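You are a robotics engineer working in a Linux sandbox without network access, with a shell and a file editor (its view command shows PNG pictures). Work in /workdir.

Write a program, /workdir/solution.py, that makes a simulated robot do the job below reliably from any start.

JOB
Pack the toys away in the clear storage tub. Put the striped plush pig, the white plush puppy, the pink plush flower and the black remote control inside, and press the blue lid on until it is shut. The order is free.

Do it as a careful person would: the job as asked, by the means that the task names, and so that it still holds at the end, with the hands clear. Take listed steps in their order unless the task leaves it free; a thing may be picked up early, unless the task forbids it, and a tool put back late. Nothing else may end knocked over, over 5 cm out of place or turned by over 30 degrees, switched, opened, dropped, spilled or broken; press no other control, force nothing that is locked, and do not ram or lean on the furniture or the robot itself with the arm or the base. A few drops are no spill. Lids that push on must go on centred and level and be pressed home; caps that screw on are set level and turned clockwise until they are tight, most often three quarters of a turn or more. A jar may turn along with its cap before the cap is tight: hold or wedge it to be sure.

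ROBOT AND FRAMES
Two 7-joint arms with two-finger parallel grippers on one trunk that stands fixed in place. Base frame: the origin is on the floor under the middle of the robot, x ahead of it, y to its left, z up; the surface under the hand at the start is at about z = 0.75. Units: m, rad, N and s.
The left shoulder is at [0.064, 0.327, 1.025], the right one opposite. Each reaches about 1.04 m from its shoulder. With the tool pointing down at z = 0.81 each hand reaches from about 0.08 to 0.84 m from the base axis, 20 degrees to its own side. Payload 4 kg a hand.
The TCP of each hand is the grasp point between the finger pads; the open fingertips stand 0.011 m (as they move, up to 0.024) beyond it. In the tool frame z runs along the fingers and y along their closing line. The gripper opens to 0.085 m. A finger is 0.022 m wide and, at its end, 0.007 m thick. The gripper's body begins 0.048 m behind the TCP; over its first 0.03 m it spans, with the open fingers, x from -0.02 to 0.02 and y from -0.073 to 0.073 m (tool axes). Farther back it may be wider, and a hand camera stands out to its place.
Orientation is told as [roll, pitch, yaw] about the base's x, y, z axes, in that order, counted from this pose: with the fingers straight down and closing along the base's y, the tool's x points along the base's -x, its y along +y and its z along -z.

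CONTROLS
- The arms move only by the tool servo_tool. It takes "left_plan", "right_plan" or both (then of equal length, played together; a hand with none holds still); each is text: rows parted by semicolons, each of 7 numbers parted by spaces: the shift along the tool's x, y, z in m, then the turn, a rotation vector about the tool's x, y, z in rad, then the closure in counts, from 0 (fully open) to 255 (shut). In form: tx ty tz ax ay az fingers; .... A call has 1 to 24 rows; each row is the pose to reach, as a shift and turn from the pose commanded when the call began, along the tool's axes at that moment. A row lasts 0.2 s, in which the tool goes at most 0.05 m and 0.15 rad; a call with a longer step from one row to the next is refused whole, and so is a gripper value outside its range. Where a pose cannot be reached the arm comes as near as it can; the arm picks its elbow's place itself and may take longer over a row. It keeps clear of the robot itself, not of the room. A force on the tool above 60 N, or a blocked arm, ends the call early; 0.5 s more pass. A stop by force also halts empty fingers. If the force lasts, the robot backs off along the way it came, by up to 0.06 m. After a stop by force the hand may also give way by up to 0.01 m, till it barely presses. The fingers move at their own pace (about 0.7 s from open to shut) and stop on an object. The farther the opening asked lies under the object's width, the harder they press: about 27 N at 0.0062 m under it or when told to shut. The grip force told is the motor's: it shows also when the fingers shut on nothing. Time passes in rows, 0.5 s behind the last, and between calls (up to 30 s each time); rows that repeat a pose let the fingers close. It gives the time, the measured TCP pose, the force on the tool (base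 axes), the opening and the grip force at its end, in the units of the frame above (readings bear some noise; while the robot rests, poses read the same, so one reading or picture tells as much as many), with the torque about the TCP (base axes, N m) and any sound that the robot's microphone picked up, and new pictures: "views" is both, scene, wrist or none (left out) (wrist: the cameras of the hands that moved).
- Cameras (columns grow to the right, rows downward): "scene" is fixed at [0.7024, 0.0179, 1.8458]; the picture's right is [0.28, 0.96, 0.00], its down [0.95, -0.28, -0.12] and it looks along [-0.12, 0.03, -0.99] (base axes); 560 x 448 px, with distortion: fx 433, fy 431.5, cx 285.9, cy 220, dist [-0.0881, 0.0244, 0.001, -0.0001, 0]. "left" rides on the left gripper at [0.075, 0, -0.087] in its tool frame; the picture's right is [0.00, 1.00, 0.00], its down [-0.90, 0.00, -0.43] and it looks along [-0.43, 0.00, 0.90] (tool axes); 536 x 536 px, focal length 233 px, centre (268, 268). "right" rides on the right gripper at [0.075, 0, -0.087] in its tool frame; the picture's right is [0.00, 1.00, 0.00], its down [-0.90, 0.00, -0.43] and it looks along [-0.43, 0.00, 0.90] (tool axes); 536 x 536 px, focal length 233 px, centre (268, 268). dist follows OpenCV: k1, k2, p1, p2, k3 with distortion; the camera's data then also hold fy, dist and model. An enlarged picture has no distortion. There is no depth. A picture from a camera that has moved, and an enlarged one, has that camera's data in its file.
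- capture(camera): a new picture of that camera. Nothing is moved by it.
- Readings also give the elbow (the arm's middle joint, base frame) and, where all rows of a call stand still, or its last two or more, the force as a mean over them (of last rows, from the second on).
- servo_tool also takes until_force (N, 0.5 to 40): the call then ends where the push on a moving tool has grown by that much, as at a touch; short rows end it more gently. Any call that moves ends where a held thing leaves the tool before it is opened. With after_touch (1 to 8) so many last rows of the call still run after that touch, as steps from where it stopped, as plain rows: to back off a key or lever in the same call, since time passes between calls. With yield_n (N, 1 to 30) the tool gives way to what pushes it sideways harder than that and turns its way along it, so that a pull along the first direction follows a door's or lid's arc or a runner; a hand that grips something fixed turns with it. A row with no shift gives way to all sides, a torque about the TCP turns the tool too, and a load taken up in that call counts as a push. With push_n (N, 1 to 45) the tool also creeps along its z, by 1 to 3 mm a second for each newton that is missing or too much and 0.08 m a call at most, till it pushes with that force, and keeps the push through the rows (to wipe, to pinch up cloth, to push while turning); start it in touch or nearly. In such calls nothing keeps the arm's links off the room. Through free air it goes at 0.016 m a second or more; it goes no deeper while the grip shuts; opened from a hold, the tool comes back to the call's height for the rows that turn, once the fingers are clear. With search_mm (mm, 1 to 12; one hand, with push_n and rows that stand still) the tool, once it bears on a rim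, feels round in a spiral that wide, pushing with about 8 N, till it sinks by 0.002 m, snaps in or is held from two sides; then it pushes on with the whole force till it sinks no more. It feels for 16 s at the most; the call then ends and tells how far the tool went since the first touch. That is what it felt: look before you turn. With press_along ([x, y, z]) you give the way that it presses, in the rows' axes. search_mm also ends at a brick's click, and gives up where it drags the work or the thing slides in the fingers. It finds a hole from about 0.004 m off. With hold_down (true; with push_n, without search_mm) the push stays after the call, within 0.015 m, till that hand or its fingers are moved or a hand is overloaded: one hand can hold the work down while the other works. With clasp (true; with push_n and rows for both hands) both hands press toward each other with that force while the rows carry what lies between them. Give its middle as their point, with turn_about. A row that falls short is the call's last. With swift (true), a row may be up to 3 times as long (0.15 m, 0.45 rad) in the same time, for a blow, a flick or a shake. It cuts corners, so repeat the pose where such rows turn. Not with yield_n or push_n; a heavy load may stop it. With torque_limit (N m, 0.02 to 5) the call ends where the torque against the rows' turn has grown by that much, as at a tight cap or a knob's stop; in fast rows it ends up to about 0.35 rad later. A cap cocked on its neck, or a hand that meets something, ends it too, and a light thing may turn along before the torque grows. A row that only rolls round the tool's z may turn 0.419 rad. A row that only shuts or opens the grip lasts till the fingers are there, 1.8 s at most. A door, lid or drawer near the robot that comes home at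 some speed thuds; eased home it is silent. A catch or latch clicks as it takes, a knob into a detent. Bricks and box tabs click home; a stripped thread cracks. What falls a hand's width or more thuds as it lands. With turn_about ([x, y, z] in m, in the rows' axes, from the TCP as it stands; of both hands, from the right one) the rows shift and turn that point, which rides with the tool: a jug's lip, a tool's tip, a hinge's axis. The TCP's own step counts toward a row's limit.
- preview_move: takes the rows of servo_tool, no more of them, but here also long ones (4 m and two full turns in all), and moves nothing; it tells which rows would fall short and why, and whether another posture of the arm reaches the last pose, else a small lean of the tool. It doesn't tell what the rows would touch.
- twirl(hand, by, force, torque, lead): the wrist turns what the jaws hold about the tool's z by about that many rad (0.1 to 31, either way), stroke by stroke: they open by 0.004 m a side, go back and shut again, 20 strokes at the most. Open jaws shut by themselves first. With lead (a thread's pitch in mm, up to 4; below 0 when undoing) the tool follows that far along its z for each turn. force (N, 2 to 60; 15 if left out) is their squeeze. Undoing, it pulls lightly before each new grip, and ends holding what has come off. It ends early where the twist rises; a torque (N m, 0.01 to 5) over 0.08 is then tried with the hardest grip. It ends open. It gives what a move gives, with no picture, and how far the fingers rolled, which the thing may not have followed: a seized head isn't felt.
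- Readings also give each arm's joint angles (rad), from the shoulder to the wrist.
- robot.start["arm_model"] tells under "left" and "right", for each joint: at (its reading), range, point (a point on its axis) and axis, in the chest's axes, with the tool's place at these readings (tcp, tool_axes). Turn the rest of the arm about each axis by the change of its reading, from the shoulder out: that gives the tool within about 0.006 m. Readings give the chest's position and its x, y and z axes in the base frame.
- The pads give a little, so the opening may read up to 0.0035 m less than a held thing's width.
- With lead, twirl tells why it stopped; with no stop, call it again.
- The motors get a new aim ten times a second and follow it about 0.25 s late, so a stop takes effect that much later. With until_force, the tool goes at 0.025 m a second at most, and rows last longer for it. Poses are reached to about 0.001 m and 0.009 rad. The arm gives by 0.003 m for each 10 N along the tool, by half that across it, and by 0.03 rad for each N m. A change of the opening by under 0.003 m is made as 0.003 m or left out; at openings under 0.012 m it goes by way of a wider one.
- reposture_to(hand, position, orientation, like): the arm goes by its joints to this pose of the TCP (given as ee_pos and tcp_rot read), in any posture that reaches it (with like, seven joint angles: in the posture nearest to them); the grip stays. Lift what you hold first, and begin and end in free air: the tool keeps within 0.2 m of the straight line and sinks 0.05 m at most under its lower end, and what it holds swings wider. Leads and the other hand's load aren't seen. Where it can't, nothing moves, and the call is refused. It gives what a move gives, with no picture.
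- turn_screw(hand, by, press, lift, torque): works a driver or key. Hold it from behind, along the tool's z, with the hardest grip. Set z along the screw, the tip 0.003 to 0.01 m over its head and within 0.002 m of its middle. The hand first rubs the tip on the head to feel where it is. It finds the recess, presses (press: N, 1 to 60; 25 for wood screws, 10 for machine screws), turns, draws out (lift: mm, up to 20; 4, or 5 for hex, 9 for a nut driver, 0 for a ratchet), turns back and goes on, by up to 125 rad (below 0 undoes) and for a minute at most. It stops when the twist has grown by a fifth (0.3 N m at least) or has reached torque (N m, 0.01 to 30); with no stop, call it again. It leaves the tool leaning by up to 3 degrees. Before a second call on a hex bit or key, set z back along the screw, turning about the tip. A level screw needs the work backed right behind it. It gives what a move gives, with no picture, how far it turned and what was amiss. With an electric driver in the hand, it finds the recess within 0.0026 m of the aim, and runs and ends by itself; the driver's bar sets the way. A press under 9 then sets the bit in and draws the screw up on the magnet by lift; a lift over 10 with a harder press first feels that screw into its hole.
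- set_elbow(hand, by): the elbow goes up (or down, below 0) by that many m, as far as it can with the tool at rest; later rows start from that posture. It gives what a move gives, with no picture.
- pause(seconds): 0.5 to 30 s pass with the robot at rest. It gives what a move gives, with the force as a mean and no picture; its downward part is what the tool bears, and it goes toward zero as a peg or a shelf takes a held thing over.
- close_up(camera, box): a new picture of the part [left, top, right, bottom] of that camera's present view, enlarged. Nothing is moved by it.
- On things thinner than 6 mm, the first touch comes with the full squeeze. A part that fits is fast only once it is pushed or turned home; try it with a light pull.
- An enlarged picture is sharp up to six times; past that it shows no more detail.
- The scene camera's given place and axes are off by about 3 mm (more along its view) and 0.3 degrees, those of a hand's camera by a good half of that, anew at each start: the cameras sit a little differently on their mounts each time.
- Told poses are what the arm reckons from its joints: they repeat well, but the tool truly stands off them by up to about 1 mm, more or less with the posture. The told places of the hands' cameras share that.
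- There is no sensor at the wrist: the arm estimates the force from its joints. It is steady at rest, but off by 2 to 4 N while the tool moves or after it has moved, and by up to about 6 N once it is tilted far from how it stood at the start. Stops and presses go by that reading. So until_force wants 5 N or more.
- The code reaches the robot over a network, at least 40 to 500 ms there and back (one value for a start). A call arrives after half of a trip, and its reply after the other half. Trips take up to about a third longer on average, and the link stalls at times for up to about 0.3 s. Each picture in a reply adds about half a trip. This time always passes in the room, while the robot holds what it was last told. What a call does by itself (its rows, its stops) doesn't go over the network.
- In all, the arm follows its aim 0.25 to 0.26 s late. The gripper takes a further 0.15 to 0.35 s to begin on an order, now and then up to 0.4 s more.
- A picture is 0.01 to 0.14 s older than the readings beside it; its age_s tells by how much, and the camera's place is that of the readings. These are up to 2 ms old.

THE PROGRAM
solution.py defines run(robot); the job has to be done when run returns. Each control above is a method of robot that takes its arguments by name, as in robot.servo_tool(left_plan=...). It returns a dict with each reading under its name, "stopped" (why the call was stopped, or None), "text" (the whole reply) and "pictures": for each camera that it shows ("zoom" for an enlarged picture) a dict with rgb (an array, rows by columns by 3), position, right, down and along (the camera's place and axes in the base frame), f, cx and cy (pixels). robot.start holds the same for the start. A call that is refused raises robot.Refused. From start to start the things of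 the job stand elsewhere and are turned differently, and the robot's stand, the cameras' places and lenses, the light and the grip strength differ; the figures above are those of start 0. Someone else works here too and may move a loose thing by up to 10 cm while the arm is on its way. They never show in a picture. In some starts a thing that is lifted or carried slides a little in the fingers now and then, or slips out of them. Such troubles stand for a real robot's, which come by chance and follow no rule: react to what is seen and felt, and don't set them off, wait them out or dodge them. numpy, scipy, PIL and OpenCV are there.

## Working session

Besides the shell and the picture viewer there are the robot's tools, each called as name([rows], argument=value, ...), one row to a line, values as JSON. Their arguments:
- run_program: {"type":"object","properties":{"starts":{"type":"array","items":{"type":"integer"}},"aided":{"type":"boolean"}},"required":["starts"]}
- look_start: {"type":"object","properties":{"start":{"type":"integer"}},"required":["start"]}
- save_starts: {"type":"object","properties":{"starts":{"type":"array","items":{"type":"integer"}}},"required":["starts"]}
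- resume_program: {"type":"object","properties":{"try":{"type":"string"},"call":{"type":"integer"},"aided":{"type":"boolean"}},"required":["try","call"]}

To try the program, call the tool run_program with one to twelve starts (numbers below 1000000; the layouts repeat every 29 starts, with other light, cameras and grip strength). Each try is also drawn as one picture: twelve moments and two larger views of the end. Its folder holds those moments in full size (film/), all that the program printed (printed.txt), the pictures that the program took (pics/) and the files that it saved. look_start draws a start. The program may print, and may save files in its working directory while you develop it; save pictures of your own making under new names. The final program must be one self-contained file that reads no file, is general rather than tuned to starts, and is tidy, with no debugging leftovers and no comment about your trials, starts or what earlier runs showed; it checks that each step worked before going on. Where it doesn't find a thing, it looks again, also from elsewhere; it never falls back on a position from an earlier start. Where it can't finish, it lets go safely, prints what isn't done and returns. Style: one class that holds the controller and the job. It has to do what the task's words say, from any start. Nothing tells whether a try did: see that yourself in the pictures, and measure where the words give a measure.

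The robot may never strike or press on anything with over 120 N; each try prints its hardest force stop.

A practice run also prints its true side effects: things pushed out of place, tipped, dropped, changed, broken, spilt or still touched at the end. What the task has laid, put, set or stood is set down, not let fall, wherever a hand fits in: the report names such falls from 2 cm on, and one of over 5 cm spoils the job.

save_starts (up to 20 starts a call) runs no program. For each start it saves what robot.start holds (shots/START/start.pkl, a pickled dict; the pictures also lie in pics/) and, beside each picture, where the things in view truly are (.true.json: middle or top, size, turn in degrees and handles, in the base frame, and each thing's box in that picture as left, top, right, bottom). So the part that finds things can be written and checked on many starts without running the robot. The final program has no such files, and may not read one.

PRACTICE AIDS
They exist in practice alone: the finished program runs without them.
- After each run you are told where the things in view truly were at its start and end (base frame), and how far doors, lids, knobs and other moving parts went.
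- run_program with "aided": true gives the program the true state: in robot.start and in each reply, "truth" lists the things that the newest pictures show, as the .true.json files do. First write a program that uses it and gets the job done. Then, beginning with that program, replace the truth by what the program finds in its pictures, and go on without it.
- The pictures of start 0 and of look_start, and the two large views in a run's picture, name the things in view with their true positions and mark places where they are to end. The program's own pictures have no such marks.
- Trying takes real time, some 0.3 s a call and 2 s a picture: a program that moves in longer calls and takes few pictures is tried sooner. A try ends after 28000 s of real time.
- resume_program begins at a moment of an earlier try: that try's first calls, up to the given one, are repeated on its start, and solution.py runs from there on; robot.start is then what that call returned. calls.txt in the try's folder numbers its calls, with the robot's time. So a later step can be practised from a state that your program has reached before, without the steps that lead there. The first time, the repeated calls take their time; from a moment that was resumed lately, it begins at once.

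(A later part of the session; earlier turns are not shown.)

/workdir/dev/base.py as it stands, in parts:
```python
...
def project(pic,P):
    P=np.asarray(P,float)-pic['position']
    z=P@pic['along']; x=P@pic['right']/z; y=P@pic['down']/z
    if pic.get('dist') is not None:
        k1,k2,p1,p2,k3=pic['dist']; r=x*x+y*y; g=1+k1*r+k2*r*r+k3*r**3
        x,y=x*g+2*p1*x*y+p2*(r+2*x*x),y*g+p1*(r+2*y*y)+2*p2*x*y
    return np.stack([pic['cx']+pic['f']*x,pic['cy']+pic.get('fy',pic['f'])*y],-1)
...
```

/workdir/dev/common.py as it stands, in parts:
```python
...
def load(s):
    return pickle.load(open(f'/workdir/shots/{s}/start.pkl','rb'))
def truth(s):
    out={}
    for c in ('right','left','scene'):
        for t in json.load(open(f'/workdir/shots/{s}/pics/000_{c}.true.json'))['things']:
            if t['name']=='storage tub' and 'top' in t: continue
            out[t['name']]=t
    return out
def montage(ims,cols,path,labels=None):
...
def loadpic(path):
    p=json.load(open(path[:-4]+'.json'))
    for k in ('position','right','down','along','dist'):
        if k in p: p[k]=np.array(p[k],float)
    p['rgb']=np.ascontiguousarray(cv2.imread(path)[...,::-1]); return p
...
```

View /workdir/v/a.png

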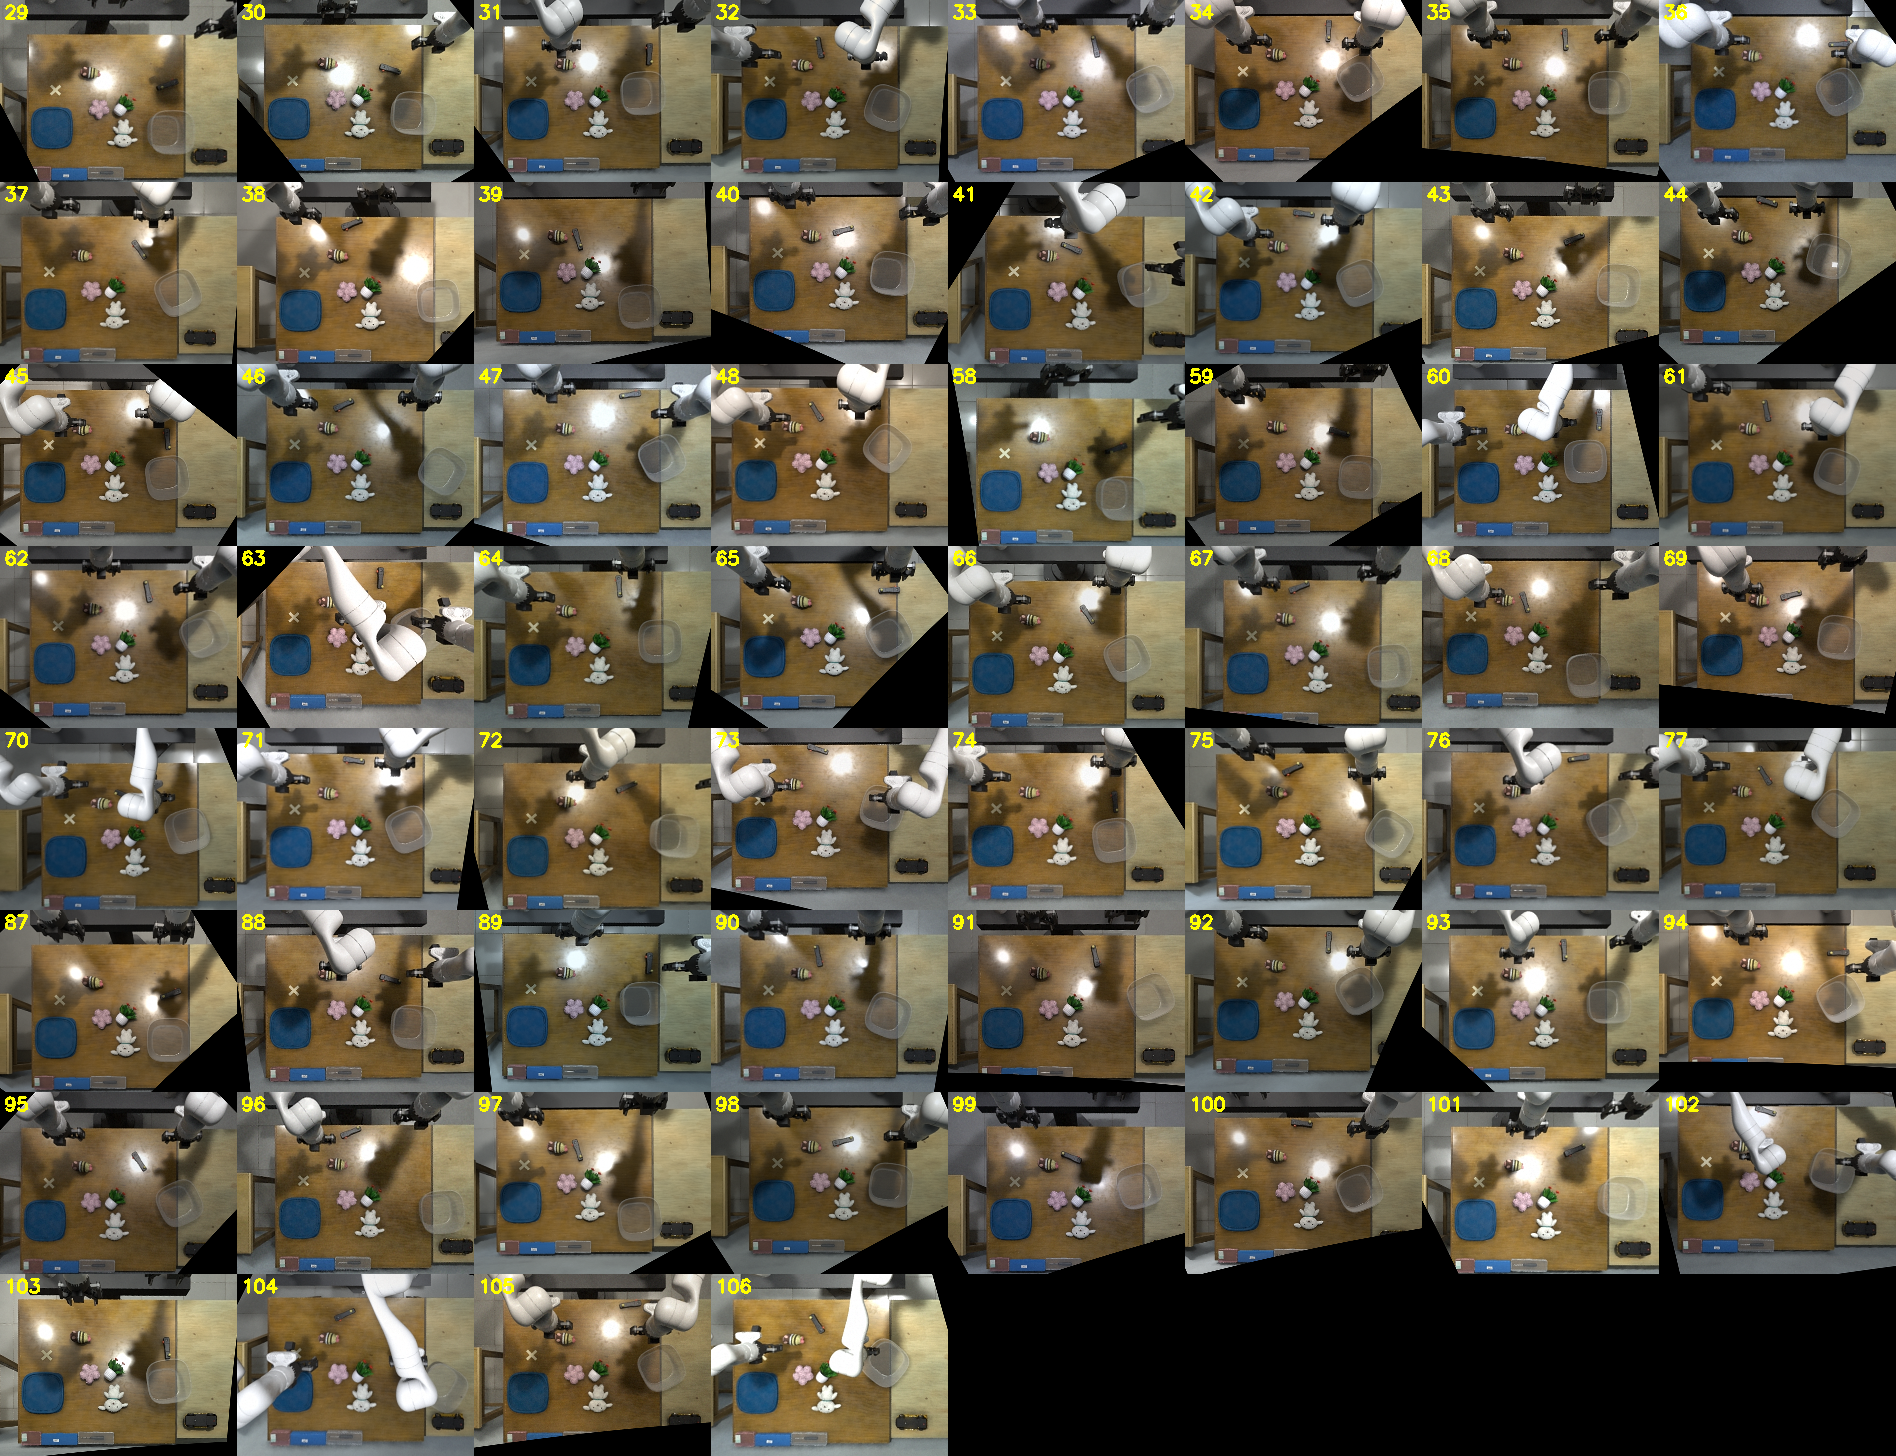

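```bash
cd /workdir/dev; cat > t1.py <<'E'
from common import *
import glob
def crop(p,c,z,yaw=0,half=0.1,res=0.0005):
    from base import project
    a=np.arange(-half,half,res); U,V=np.meshgrid(a,a,indexing='ij'); cs,sn=np.cos(yaw),np.sin(yaw)
    uv=project(p,np.dstack([c[0]+cs*U-sn*V,c[1]+sn*U+cs*V,np.full_like(U,z)])).astype(np.float32)
    im=cv2.remap(p['rgb'],uv[...,0],uv[...,1],cv2.INTER_CUBIC)
    for k in np.arange(-half,half+1e-6,0.02):
        i=int((k+half)/res); c_=(255,255,0) if abs(k)<1e-6 else (0,255,255)
        im[max(i,0):i+1,::4]=c_; im[::4,max(i,0):i+1]=c_
    return im
if __name__=='__main__':
    R='/workdir/runs/'
    ims=[crop(loadpic(R+'019_start0/pics/056_zoom.png'),[0.84,0.081],0.772),crop(loadpic(R+'019_start0/pics/032_zoom.png'),[0.692,-0.049],0.768),crop(loadpic(R+'019_start0/pics/009_zoom.png'),[0.5,-0.104],0.776,np.radians(75)),crop(loadpic(R+'020_start2/pics/006_zoom.png'),[0.396,0.365],0.77,np.radians(-2))]
    for s in (0,46,89,101):
        T=truth(s); p=load(s)['pictures']['scene']
        ims+=[crop(p,T['plush puppy']['centre'],0.772),crop(p,T['plush flower']['centre'],0.768),crop(p,T['striped plush pig']['centre'],0.776,np.radians(75)),crop(p,T['remote control']['centre'],0.77,np.radians(T['remote control']['yaw']))]
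    montage(ims[:16],4,'/workdir/v/a.png')
E
python t1.py
```

```text
(no output)
```

View /workdir/v/a.png

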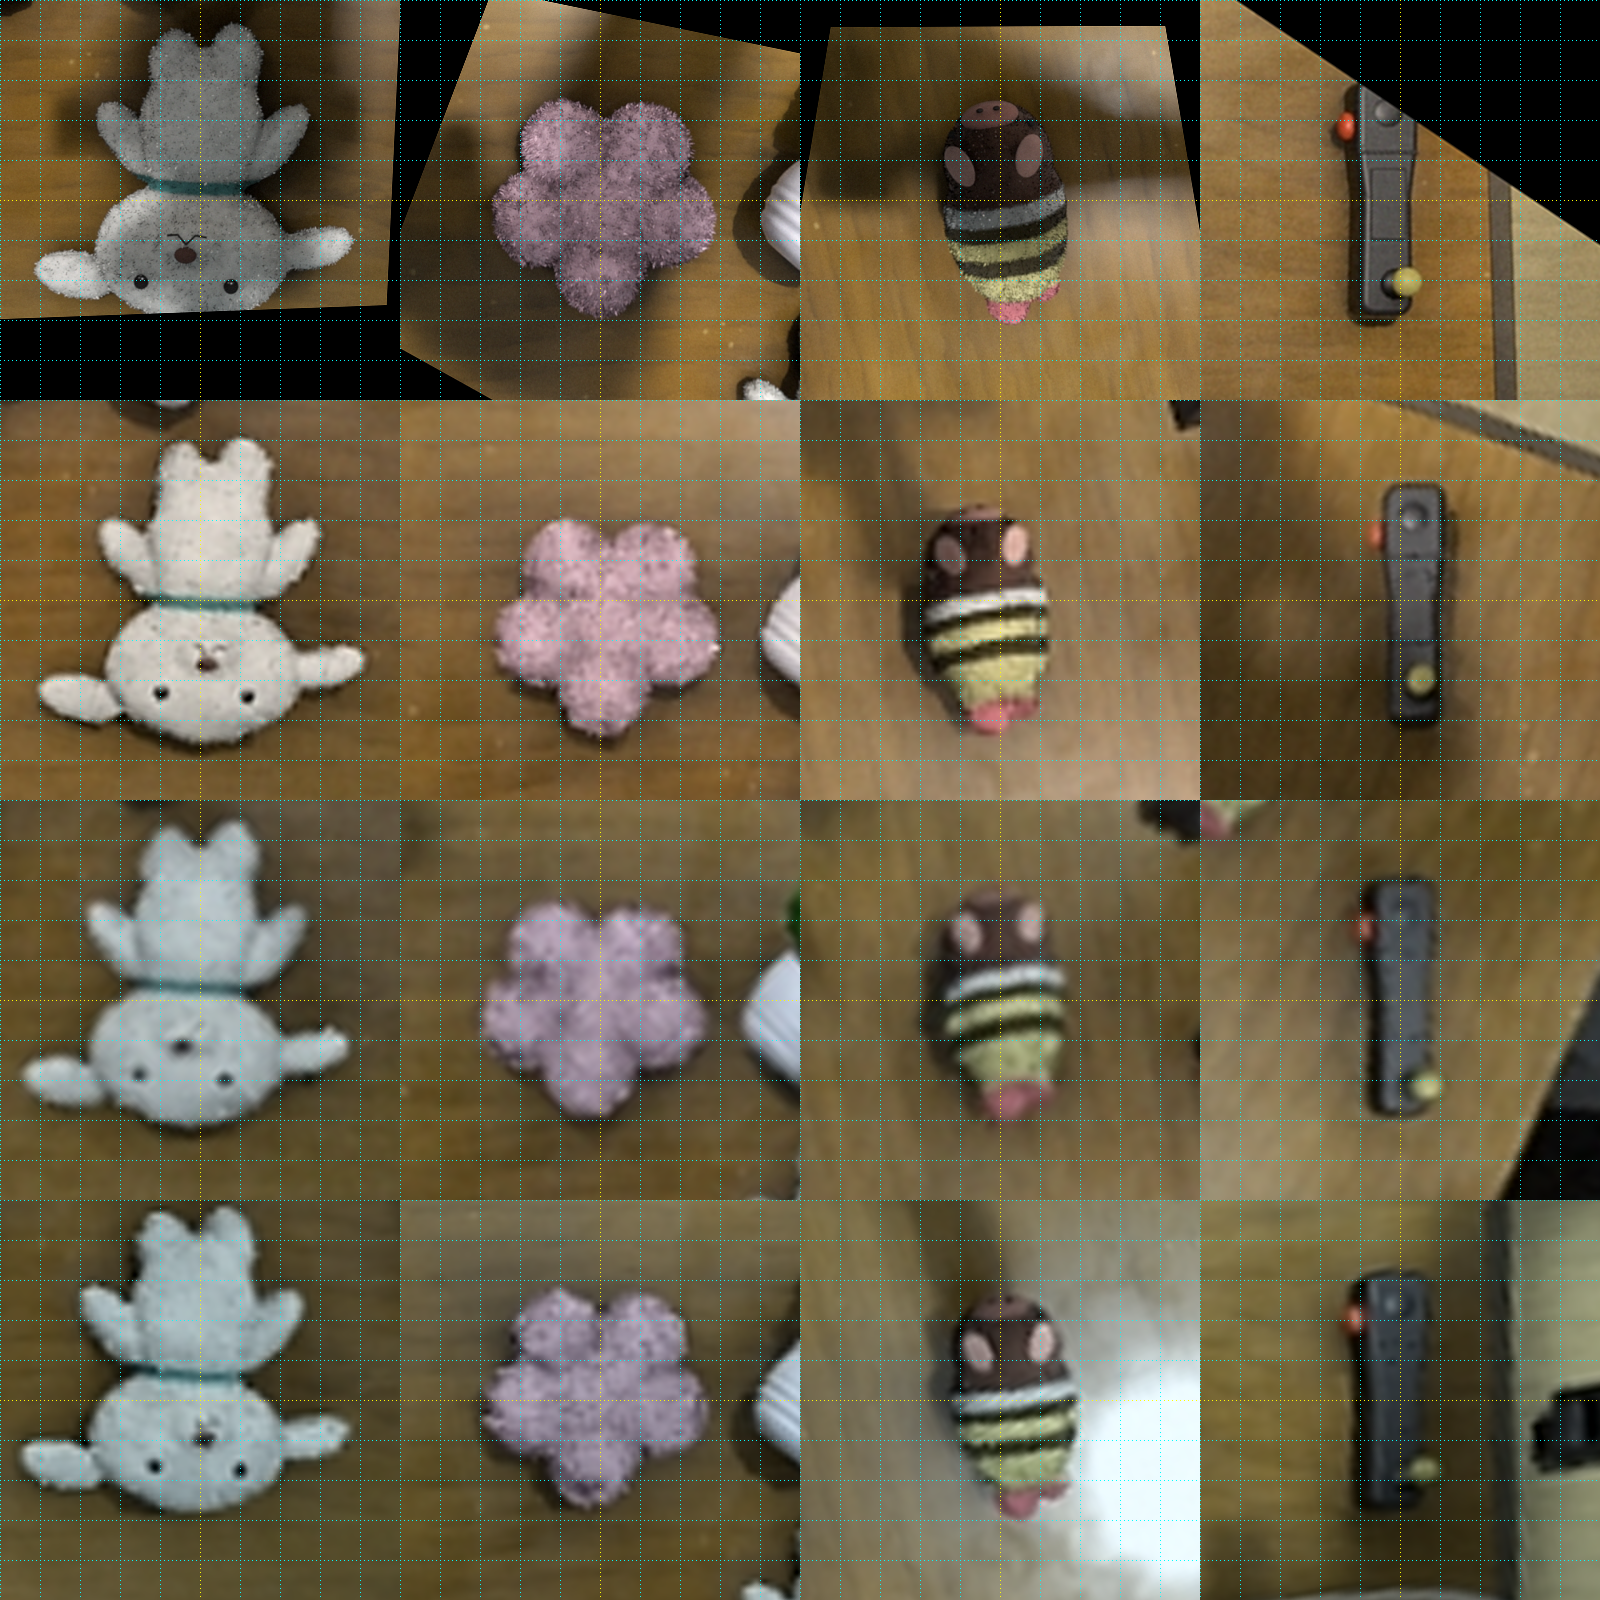

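```bash
cd /workdir/dev; cat > vis.py <<'E'
import numpy as np, cv2
from base import project
from scipy import fft
WOOD=(135,98,55)
def rounded(half,power,n=96):
    a=np.linspace(0,2*np.pi,n,endpoint=False); c,s=np.cos(a),np.sin(a)
    return np.asarray(half)*np.stack([np.sign(c)*abs(c)**(2/power),np.sign(s)*abs(s)**(2/power)],1)
WHITE,PINK,YELLOW,BROWN=(205,200,195),(195,150,165),(185,175,105),(62,40,34)
# parts: colour, x, y, half length, half width, power, turn
LOOKS={
 'puppy':(0.772,1,[(WHITE,0.03,0,0.036,0.048,2,0),(WHITE,-0.04,0,0.043,0.029,3,0)]+[(WHITE,*p) for s in(-1,1) for p in((0.034,s*0.062,0.011,0.02,2,0),(-0.028,s*0.038,0.022,0.011,2,-s*0.6))]),
 'flower':(0.768,5,[(PINK,0,0,0.036,0.036,2,0)]+[(PINK,0.035*np.cos(a),0.035*np.sin(a),0.022,0.022,2,0) for a in np.radians(np.arange(36,360,72))]),
 'pig':(0.785,1,[((200,100,110),-0.052,0,0.01,0.013,2,0),(YELLOW,-0.018,0,0.031,0.028,2.4,0),(BROWN,0.026,0,0.025,0.027,2.6,0),(WHITE,0.001,0,0.004,0.03,4,0),((45,40,25),-0.006,0,0.0035,0.03,4,0),((45,40,25),-0.02,0,0.0035,0.028,4,0)]),
 'remote':(0.768,1,[((55,55,57),0,0,0.06,0.016,8,0),((200,75,45),-0.036,-0.018,0.007,0.005,2,0),(YELLOW,0.043,0.002,0.007,0.007,2,0)]),
 'lid':(0.757,4,[((35,78,115),0,0,0.1135,0.1135,3.6,0)]),
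 'tub':(0.854,4,[((140,115,85),0,0,0.1085,0.1085,3.6,0)]),
}
MIX=np.array([[0.33,0.33,0.33],[1.4,-1.4,0],[0.7,0.7,-1.4]],np.float32)
G0=0.06; SIG=0.003
def edges(rgb,res,valid=None):
    f=np.log(rgb.astype(np.float32)+12)@MIX.T
    s=SIG/res; f=cv2.GaussianBlur(f,(0,0),s)
    g=np.dstack([cv2.Sobel(f,-1,0,1,scale=s/8),cv2.Sobel(f,-1,1,0,scale=s/8)])
    g/=np.sqrt((g*g).sum(2,keepdims=True)+G0**2)
    return g if valid is None else g*valid[...,None]
_c={}
def model(name,yaw,res):
    k=(name,round(yaw,4),res)
    if k in _c: return _c[k]
    parts=LOOKS[name][2]; r=max(np.hypot(x,y)+np.hypot(a,b) for _,x,y,a,b,_,_ in parts)+0.01
    n=int(r/res); im=np.full((2*n+1,2*n+1,3),WOOD,np.uint8)
    for col,x,y,a,b,pw,t in parts:
        P=rounded((a,b),pw)@[1,1j]; P=(P*np.exp(1j*t)+x+1j*y)*np.exp(1j*yaw)/res
        cv2.fillPoly(im,[np.int32(np.round((np.stack([P.imag,P.real],1)+n)*16))],col,cv2.LINE_AA,4)
    t=edges(im,res); m=(t*t).sum(2,keepdims=True); t=t*m; t/=np.sqrt((t*t).sum(2)).sum()
    _c[k]=t; return t
def plan(pic,z,lo,hi,res):
    X,Y=np.meshgrid(np.arange(lo[0],hi[0],res),np.arange(lo[1],hi[1],res),indexing='ij')
    P=np.dstack([X,Y,np.full_like(X,z)]); uv=project(pic,P).astype(np.float32)
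    h,w=pic['rgb'].shape[:2]; D=P-pic['position']
    ok=(uv[...,0]>2)&(uv[...,0]<w-3)&(uv[...,1]>2)&(uv[...,1]<h-3)&(D@pic['along']>0.5*np.linalg.norm(D,axis=2))
    return cv2.remap(cv2.GaussianBlur(pic['rgb'],(0,0),0.7),uv[...,0],uv[...,1],cv2.INTER_LINEAR,borderMode=cv2.BORDER_REPLICATE),ok
def scores(pic,name,lo,hi,res=0.003,step=10):
    z,sym,_=LOOKS[name]
    im,ok=plan(pic,z,lo,hi,res); g=edges(im,res,ok)
    n=model(name,0,res).shape[0]//2
    shape=[fft.next_fast_len(s+n,True) for s in g.shape[:2]]
    Fg=fft.rfft2(g,shape,axes=(0,1)); yaws=np.radians(np.arange(0,360/sym,step if sym==1 else 6))
    S=np.array([fft.irfft2((Fg*fft.rfft2(model(name,y,res)[::-1,::-1],shape,axes=(0,1))).sum(2),shape)[n:n+g.shape[0],n:n+g.shape[1]] for y in yaws])
    return S.max(0),yaws[S.argmax(0)]
E
cat > t2.py <<'E'
from common import *
import vis,os,sys,time
from vis import *
S=sorted(int(s) for s in os.listdir('/workdir/shots'))
N={'puppy':'plush puppy','flower':'plush flower','pig':'striped plush pig','remote':'remote control','tub':'storage tub'}
lo=np.array([0.1,-0.6]);hi=np.array([1.1,0.8]);res=0.003
def true(s,n):
    T=truth(s%29)
    if n=='lid': return np.array(T['plush flower']['centre'][:2])+[0.108,-0.261]
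    return np.array(T[N[n]]['centre'][:2])
if __name__=='__main__':
  for n in sys.argv[1:]:
    out=[];t0=time.time()
    for s in S:
        p=load(s)['pictures']['scene']; A,Y=scores(p,n,lo,hi,res); c=true(s,n)
        I,J=np.indices(A.shape); d=np.hypot(lo[0]+I*res-c[0],lo[1]+J*res-c[1])
        k=np.unravel_index(np.where(d<0.025,A,-1).argmax(),A.shape); f=np.unravel_index(np.where(d>0.07,A,-1).argmax(),A.shape)
        out.append([s,A[k],A[f],*(lo+np.array(k)*res-c),np.degrees(Y[k]),*(lo+np.array(f)*res)])
    o=np.array(out); np.set_printoptions(suppress=True,linewidth=150,precision=3)
    print(n,'time',(time.time()-t0)/len(S),'true pct',np.percentile(o[:,1],[0,5,10,25,50,100]),'false',np.percentile(o[:,2],[50,90,100]),'err',np.median(o[:,3:5],0),o[:,3:5].std(0))
    print(o[np.argsort(o[:,1]-o[:,2])[:7]])
E
python t2.py puppy flower pig remote lid tub
```

```text
puppy time 0.22625928819179536 true pct [0.556 0.617 0.639 0.675 0.724 0.792] false [0.371 0.403 0.427] err [-0.003  0.   ] [0.005 0.004]
[[ 39.      0.556   0.402  -0.004   0.008   0.      0.55    0.117]
 [103.      0.585   0.421   0.     -0.007   0.      0.553   0.075]
 [  1.      0.576   0.374  -0.003  -0.006   0.      0.562   0.129]
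 [ 87.      0.638   0.422  -0.005   0.009   0.      0.439  -0.147]
 [ 16.      0.639   0.413  -0.003  -0.001   0.      0.511   0.114]
 [ 91.      0.633   0.396  -0.006   0.003   0.      0.502   0.147]
 [ 59.      0.665   0.423  -0.012   0.003   0.      0.493   0.147]]
flower time 0.07978354096412658 true pct [0.391 0.638 0.694 0.757 0.819 0.887] false [0.499 0.524 0.555] err [ 0.001 -0.002] [0.005 0.004]
[[30.     0.391  0.413  0.001 -0.005 36.     0.247  0.357]
 [10.     0.616  0.526  0.006  0.    36.     0.358 -0.372]
 [ 1.     0.632  0.524  0.001 -0.008 36.     0.412 -0.321]
 [93.     0.566  0.438  0.001 -0.008 36.     0.769  0.069]
 [39.     0.679  0.514  0.     0.006 36.     0.391 -0.33 ]
 [11.     0.638  0.472  0.    -0.004 36.     0.718  0.129]
 [29.     0.638  0.464  0.002 -0.008 36.     0.82   0.075]]
pig time 0.21252250969409942 true pct [0.259 0.36  0.378 0.459 0.503 0.624] false [0.313 0.359 0.4  ] err [ 0.004 -0.002] [0.006 0.004]
[[  2.      0.259   0.306   0.001  -0.007 270.      0.433   0.402]
 [ 72.      0.314   0.304   0.014   0.005 260.      0.415   0.753]
 [ 11.      0.361   0.344   0.015  -0.003 260.      0.31    0.477]
 [ 89.      0.388   0.357   0.01   -0.001 260.      0.199  -0.105]
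 [102.      0.318   0.283  -0.006   0.001 260.      0.448   0.381]
 [ 63.      0.335   0.297   0.012   0.011  80.      0.487   0.36 ]
 [ 88.      0.365   0.317   0.019  -0.004 260.      0.448   0.408]]
remote time 0.21405244767665862 true pct [0.184 0.312 0.391 0.489 0.549 0.719] false [0.478 0.493 0.516] err [ 0.    -0.001] [0.005 0.004]
[[102.      0.184   0.457  -0.003   0.004 240.      0.655  -0.456]
 [  4.      0.278   0.489  -0.001   0.    190.      0.721  -0.402]
 [ 95.      0.273   0.477   0.009  -0.001  40.      0.772  -0.45 ]
 [ 98.      0.313   0.492  -0.006  -0.001 110.      0.664  -0.351]
 [ 40.      0.307   0.478  -0.009  -0.001 110.      0.661  -0.348]
 [ 73.      0.339   0.478   0.009  -0.002  80.      0.673  -0.447]
 [ 70.      0.352   0.482   0.002   0.002 260.      0.775  -0.336]]
lid time 0.11021906435489655 true pct [0.58  0.941 0.944 0.952 0.959 0.968] false [0.307 0.361 0.455] err [0.    0.001] [0.005 0.005]
[[104.      0.58    0.324  -0.002   0.007   0.      1.081  -0.213]
 [ 60.      0.961   0.455   0.004   0.013   0.      0.64    0.294]
 [ 70.      0.966   0.432   0.008   0.014   0.      0.667   0.423]
 [ 36.      0.963   0.395   0.      0.013   0.      0.616   0.387]
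 [ 74.      0.961   0.379  -0.002   0.      0.      0.73    0.309]
 [ 77.      0.965   0.383  -0.008   0.009   0.      0.37    0.207]
 [ 17.      0.967   0.38   -0.008   0.004   0.      0.511   0.225]]
tub time 0.11302880644798279 true pct [0.289 0.377 0.432 0.503 0.563 0.827] false [0.813 0.837 0.841] err [-0.002 -0.003] [0.004 0.005]
[[ 63.      0.289   0.772  -0.007  -0.024  12.      0.658  -0.303]
 [ 38.      0.365   0.833   0.001   0.002   6.      0.808  -0.213]
 [101.      0.378   0.794   0.001  -0.001  84.      0.796  -0.3  ]
 [ 15.      0.431   0.832  -0.011  -0.004  72.      0.688  -0.312]
 [ 92.      0.419   0.815   0.005  -0.006  30.      0.691  -0.267]
 [ 34.      0.335   0.727  -0.004  -0.006  30.      0.694  -0.267]
 [ 73.      0.44    0.825   0.004  -0.004  72.      0.682  -0.324]]
```

```bash
cd /workdir/dev; python - <<'E'
s=open('vis.py').read()
s=s.replace("t=t*m; t/=np.sqrt((t*t).sum(2)).sum()\n    _c[k]=t; return t","""t=t*m
    I,J=np.indices(t.shape[:2])-n; side=(J*np.cos(yaw)-I*np.sin(yaw)>0)[...,None]
    t=[h/np.sqrt((h*h).sum(2)).sum() for h in (t*side,t*~side)]
    _c[k]=t; return t""")
s=s.replace("n=model(name,0,res).shape","n=model(name,0,res)[0].shape")
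s=s.replace("S=np.array([fft.irfft2((Fg*fft.rfft2(model(name,y,res)[::-1,::-1],shape,axes=(0,1))).sum(2),shape)[n:n+g.shape[0],n:n+g.shape[1]] for y in yaws])","S=np.array([[fft.irfft2((Fg*fft.rfft2(t[::-1,::-1],shape,axes=(0,1))).sum(2),shape)[n:n+g.shape[0],n:n+g.shape[1]] for t in model(name,y,res)] for y in yaws]); S=np.sqrt(np.maximum(S,0).prod(1))")
s=s.replace("[((55,55,57),0,0,0.06,0.016,8,0),","[((62,60,60),0,0,0.06,0.016,8,0),((80,80,82),0,0,0.056,0.012,8,0),")
open('vis.py','w').write(s)
E
python t2.py puppy flower pig remote tub
cat > t3.py <<'E'
from t1 import *
from t2 import true
import sys
n=sys.argv[1]
montage([crop(load(int(s))['pictures']['scene'],true(int(s),n),0.77 if n!='tub' else 0.854,half=0.1 if n!='tub' else 0.16,res=0.0008 if n!='tub' else 0.0012) for s in sys.argv[2:]],6,'/workdir/v/a.png',sys.argv[2:])
E
python t3.py remote 102 4 95 98 40 73 70 3 41 58 59 100
```

```text
puppy time 0.47150598764419555 true pct [0.553 0.617 0.638 0.674 0.724 0.791] false [0.366 0.396 0.421] err [-0.003  0.   ] [0.005 0.004]
[[ 39.      0.553   0.401  -0.007   0.008   0.      0.55    0.117]
 [103.      0.584   0.407  -0.003  -0.007   0.      0.553   0.075]
 [  1.      0.576   0.365  -0.003  -0.006   0.      0.559   0.129]
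 [ 87.      0.637   0.421  -0.005   0.009   0.      0.439  -0.147]
 [ 16.      0.638   0.401  -0.003  -0.001   0.      0.511   0.114]
 [ 91.      0.631   0.392  -0.006   0.003   0.      0.532   0.153]
 [ 44.      0.611   0.356  -0.004   0.005   0.      0.61   -0.078]]
flower time 0.15751607716083527 true pct [0.372 0.636 0.693 0.757 0.819 0.887] false [0.491 0.523 0.551] err [ 0.001 -0.002] [0.005 0.004]
[[30.     0.372  0.41   0.001 -0.005 36.     0.247  0.357]
 [10.     0.613  0.526  0.006  0.    36.     0.358 -0.372]
 [ 1.     0.63   0.524  0.001 -0.008 36.     0.412 -0.321]
 [93.     0.56   0.435  0.001 -0.011 36.     0.769  0.069]
 [39.     0.679  0.514  0.     0.006 36.     0.391 -0.33 ]
 [11.     0.637  0.47   0.    -0.004 36.     0.718  0.129]
 [29.     0.636  0.463  0.002 -0.008 36.     0.82   0.075]]
pig time 0.4163033217191696 true pct [0.247 0.344 0.375 0.455 0.502 0.624] false [0.31  0.359 0.4  ] err [ 0.004 -0.001] [0.006 0.004]
[[  2.      0.247   0.305   0.01   -0.007 270.      0.433   0.402]
 [ 11.      0.345   0.342   0.012  -0.003 260.      0.313   0.477]
 [ 72.      0.313   0.304   0.014   0.005 260.      0.415   0.753]
 [ 89.      0.385   0.356   0.01   -0.001 260.      0.199  -0.105]
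 [102.      0.318   0.279  -0.006   0.001 260.      0.181   0.39 ]
 [ 63.      0.335   0.295   0.012   0.011  80.      0.487   0.36 ]
 [ 62.      0.399   0.359  -0.002   0.002 260.      0.199  -0.129]]
remote time 0.40470563173294066 true pct [0.118 0.259 0.342 0.461 0.523 0.707] false [0.456 0.485 0.54 ] err [-0.    -0.001] [0.006 0.004]
[[102.      0.118   0.44    0.018   0.013 160.      0.928  -0.3  ]
 [ 95.      0.172   0.44    0.018  -0.01   20.      1.039  -0.303]
 [  4.      0.207   0.459  -0.004   0.003 190.      0.718  -0.402]
 [ 70.      0.302   0.505  -0.001   0.002 260.      0.406  -0.18 ]
 [ 98.      0.259   0.443  -0.009  -0.001 110.      0.931  -0.201]
 [ 40.      0.259   0.436  -0.012   0.002 110.      0.664  -0.348]
 [ 73.      0.302   0.43    0.009  -0.002 240.      0.94   -0.303]]
tub time 0.21587324440479277 true pct [0.288 0.364 0.416 0.483 0.541 0.827] false [0.813 0.837 0.841] err [-0.003 -0.002] [0.005 0.005]
[[ 63.      0.288   0.772  -0.007  -0.024  12.      0.658  -0.303]
 [ 38.      0.364   0.833   0.001   0.002   6.      0.808  -0.213]
 [ 73.      0.36    0.825   0.004  -0.004  72.      0.682  -0.324]
 [101.      0.368   0.794   0.001  -0.001  84.      0.796  -0.3  ]
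 [ 15.      0.416   0.832  -0.011  -0.004  72.      0.688  -0.312]
 [ 92.      0.418   0.815   0.005  -0.003  30.      0.691  -0.267]
 [ 34.      0.331   0.726  -0.007  -0.006  30.      0.694  -0.267]]
```

View /workdir/v/a.png

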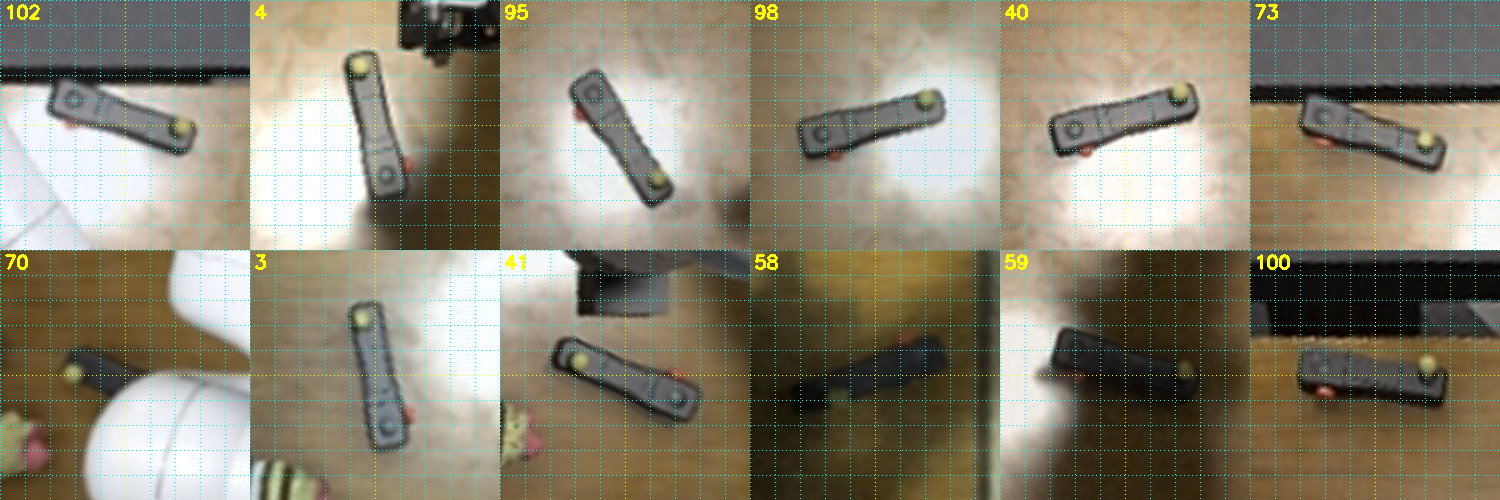

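```bash
cd /workdir/dev; cat > t4.py <<'E'
from common import *
from t2 import true,S
from vis import *
import base
np.set_printoptions(suppress=True,linewidth=170,precision=2)
def samp(p,c,z,r):
    a=np.linspace(-r,r,7); U,V=np.meshgrid(a,a); P=np.dstack([c[0]+U,c[1]+V,U*0+z]); uv=project(p,P).reshape(-1,2).round().astype(int)
    h,w=p['rgb'].shape[:2]
    if uv.min()<0 or uv[:,0].max()>=w or uv[:,1].max()>=h: return [np.nan]*3
    l=np.log(p['rgb'][uv[:,1],uv[:,0]].astype(float)+12); l=np.median(l,0); return [l[1],l[0]-l[1],l[2]-l[1]]
for cam in('scene','left','right'):
  R={}
  for s in S:
    p=load(s)['pictures'][cam]; f=true(s,'flower')
    for n,c,z,r in(('wood',f+[0.17,-0.08],0.75,0.02),('puppy',true(s,'puppy')+[0.03,0],0.79,0.02),('flower',f,0.78,0.025),('remote',true(s,'remote'),0.77,0.007),('lid',true(s,'lid'),0.76,0.05),('pighead',true(s,'pig')+[-0.006,-0.027],0.79,0.008),('pigrear',true(s,'pig')+[0.008,0.034],0.79,0.005),('light',f+[0,0.7],0.75,0.02)):
        R.setdefault(n,[]).append(samp(p,c,z,r))
  print(cam)
  for n,v in R.items():
    v=np.array(v); d=v-np.array(R['wood']); print('  %-8s'%n,'L',np.nanpercentile(v[:,0],[3,50,97]),'a',np.nanpercentile(v[:,1],[3,50,97]),'b',np.nanpercentile(v[:,2],[3,50,97]),'m',np.nanpercentile(v[:,1]+v[:,2],[3,50,97]),'| da',np.nanpercentile(d[:,1],[3,50,97]),'db',np.nanpercentile(d[:,2],[3,50,97]))
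E
python t4.py 2>&1 | grep -v -i warn
```

```text
scene
  wood     L [4.42 4.58 4.73] a [0.16 0.24 0.3 ] b [-0.72 -0.64 -0.54] m [-0.48 -0.4  -0.33] | da [0. 0. 0.] db [0. 0. 0.]
  puppy    L [5.08 5.25 5.39] a [-0.09  0.    0.04] b [-0.08 -0.03  0.03] m [-0.09 -0.03  0.  ] | da [-0.26 -0.25 -0.23] db [0.53 0.61 0.66]
  flower   L [4.86 5.04 5.19] a [0.08 0.16 0.21] b [0.   0.05 0.12] m [0.17 0.22 0.26] | da [-0.1  -0.08 -0.06] db [0.62 0.7  0.75]
  remote   L [3.81 4.67 4.99] a [-0.06  0.    0.06] b [-0.14 -0.01  0.06] m [-0.07 -0.    0.05] | da [-0.26 -0.24 -0.19] db [0.51 0.63 0.69]
  lid      L [3.81 4.3  4.5 ] a [-0.78 -0.67 -0.57] b [0.3  0.34 0.41] m [-0.42 -0.33 -0.23] | da [-0.99 -0.91 -0.83] db [0.91 0.98 1.05]
  pighead  L [3.66 4.23 4.63] a [0.13 0.25 0.32] b [-0.2  -0.14 -0.05] m [0.05 0.11 0.19] | da [-0.07  0.01  0.05] db [0.42 0.51 0.59]
  pigrear  L [4.64 5.1  5.34] a [-0.05  0.04  0.1 ] b [-0.4  -0.34 -0.24] m [-0.36 -0.31 -0.2 ] | da [-0.23 -0.21 -0.15] db [0.24 0.31 0.36]
  light    L [4.75 4.95 5.18] a [-0.03  0.05  0.1 ] b [-0.3  -0.25 -0.16] m [-0.25 -0.2  -0.13] | da [-0.22 -0.2  -0.18] db [0.31 0.39 0.46]
left
  wood     L [3.3  4.52 4.78] a [-0.03  0.19  0.29] b [-0.64 -0.5   0.02] m [-0.41 -0.3   0.04] | da [0. 0. 0.] db [0. 0. 0.]
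  puppy    L [3.37 5.08 5.36] a [-0.06  0.01  0.17] b [-0.28 -0.05  0.03] m [-0.15 -0.04  0.01] | da [-0.24 -0.17  0.02] db [-0.04  0.41  0.58]
  flower   L [3.71 4.97 5.19] a [0.02 0.16 0.23] b [-0.07  0.06  0.12] m [-0.02  0.22  0.28] | da [-0.09 -0.05  0.18] db [0.01 0.56 0.68]
  remote   L [3.41 4.25 5.06] a [-0.08 -0.01  0.07] b [-0.06  0.01  0.08] m [-0.06 -0.    0.06] | da [-0.26 -0.22  0.01] db [0.01 0.51 0.63]
  lid      L [3.99 4.27 4.47] a [-0.8  -0.71 -0.62] b [0.3  0.36 0.42] m [-0.45 -0.36 -0.3 ] | da [-1.   -0.76 -0.66] db [0.36 0.42 0.96]
  pighead  L [3.73 4.36 4.58] a [0.16 0.23 0.3 ] b [-0.18 -0.12 -0.05] m [0.05 0.12 0.17] | da [-0.03  0.17  0.26] db [-0.13  0.03  0.51]
  pigrear  L [4.61 5.12 5.35] a [-0.03  0.03  0.09] b [-0.44 -0.35 -0.28] m [-0.38 -0.32 -0.27] | da [-0.22 -0.18  0.05] db [-0.36  0.13  0.26]
  light    L [4.72 4.92 5.11] a [-0.02  0.04  0.11] b [-0.32 -0.25 -0.15] m [-0.25 -0.21 -0.12] | da [-0.21 -0.16  0.06] db [-0.26  0.24  0.36]
right
  wood     L [4.45 4.62 4.86] a [0.17 0.23 0.29] b [-0.65 -0.58 -0.5 ] m [-0.41 -0.35 -0.28] | da [0. 0. 0.] db [0. 0. 0.]
  puppy    L [3.68 5.19 5.41] a [-0.05  0.01  0.12] b [-0.26 -0.04  0.02] m [-0.14 -0.04  0.02] | da [-0.25 -0.23 -0.1 ] db [0.33 0.54 0.59]
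  flower   L [4.86 5.03 5.26] a [0.1  0.16 0.22] b [0.   0.05 0.11] m [0.18 0.22 0.27] | da [-0.09 -0.07 -0.05] db [0.57 0.65 0.69]
  remote   L [3.39 4.43 5.05] a [-0.07 -0.01  0.06] b [-0.07  0.    0.06] m [-0.04 -0.    0.05] | da [-0.27 -0.24 -0.21] db [0.51 0.59 0.64]
  lid      L [3.48 4.07 4.5 ] a [-0.77 -0.45  0.06] b [-0.14  0.25  0.41] m [-0.41 -0.27  0.01] | da [-0.96 -0.73 -0.18] db [0.46 0.82 0.99]
  pighead  L [3.75 4.3  4.78] a [0.17 0.25 0.31] b [-0.21 -0.13 -0.06] m [0.06 0.12 0.17] | da [-0.02  0.02  0.05] db [0.35 0.45 0.52]
  pigrear  L [4.54 5.16 5.42] a [-0.03  0.03  0.09] b [-0.42 -0.34 -0.28] m [-0.36 -0.31 -0.26] | da [-0.22 -0.21 -0.18] db [0.15 0.25 0.3 ]
  light    L [4.91 4.91 4.91] a [0.07 0.07 0.07] b [-0.29 -0.29 -0.29] m [-0.22 -0.22 -0.22] | da [-0.18 -0.18 -0.18] db [0.33 0.33 0.33]
```

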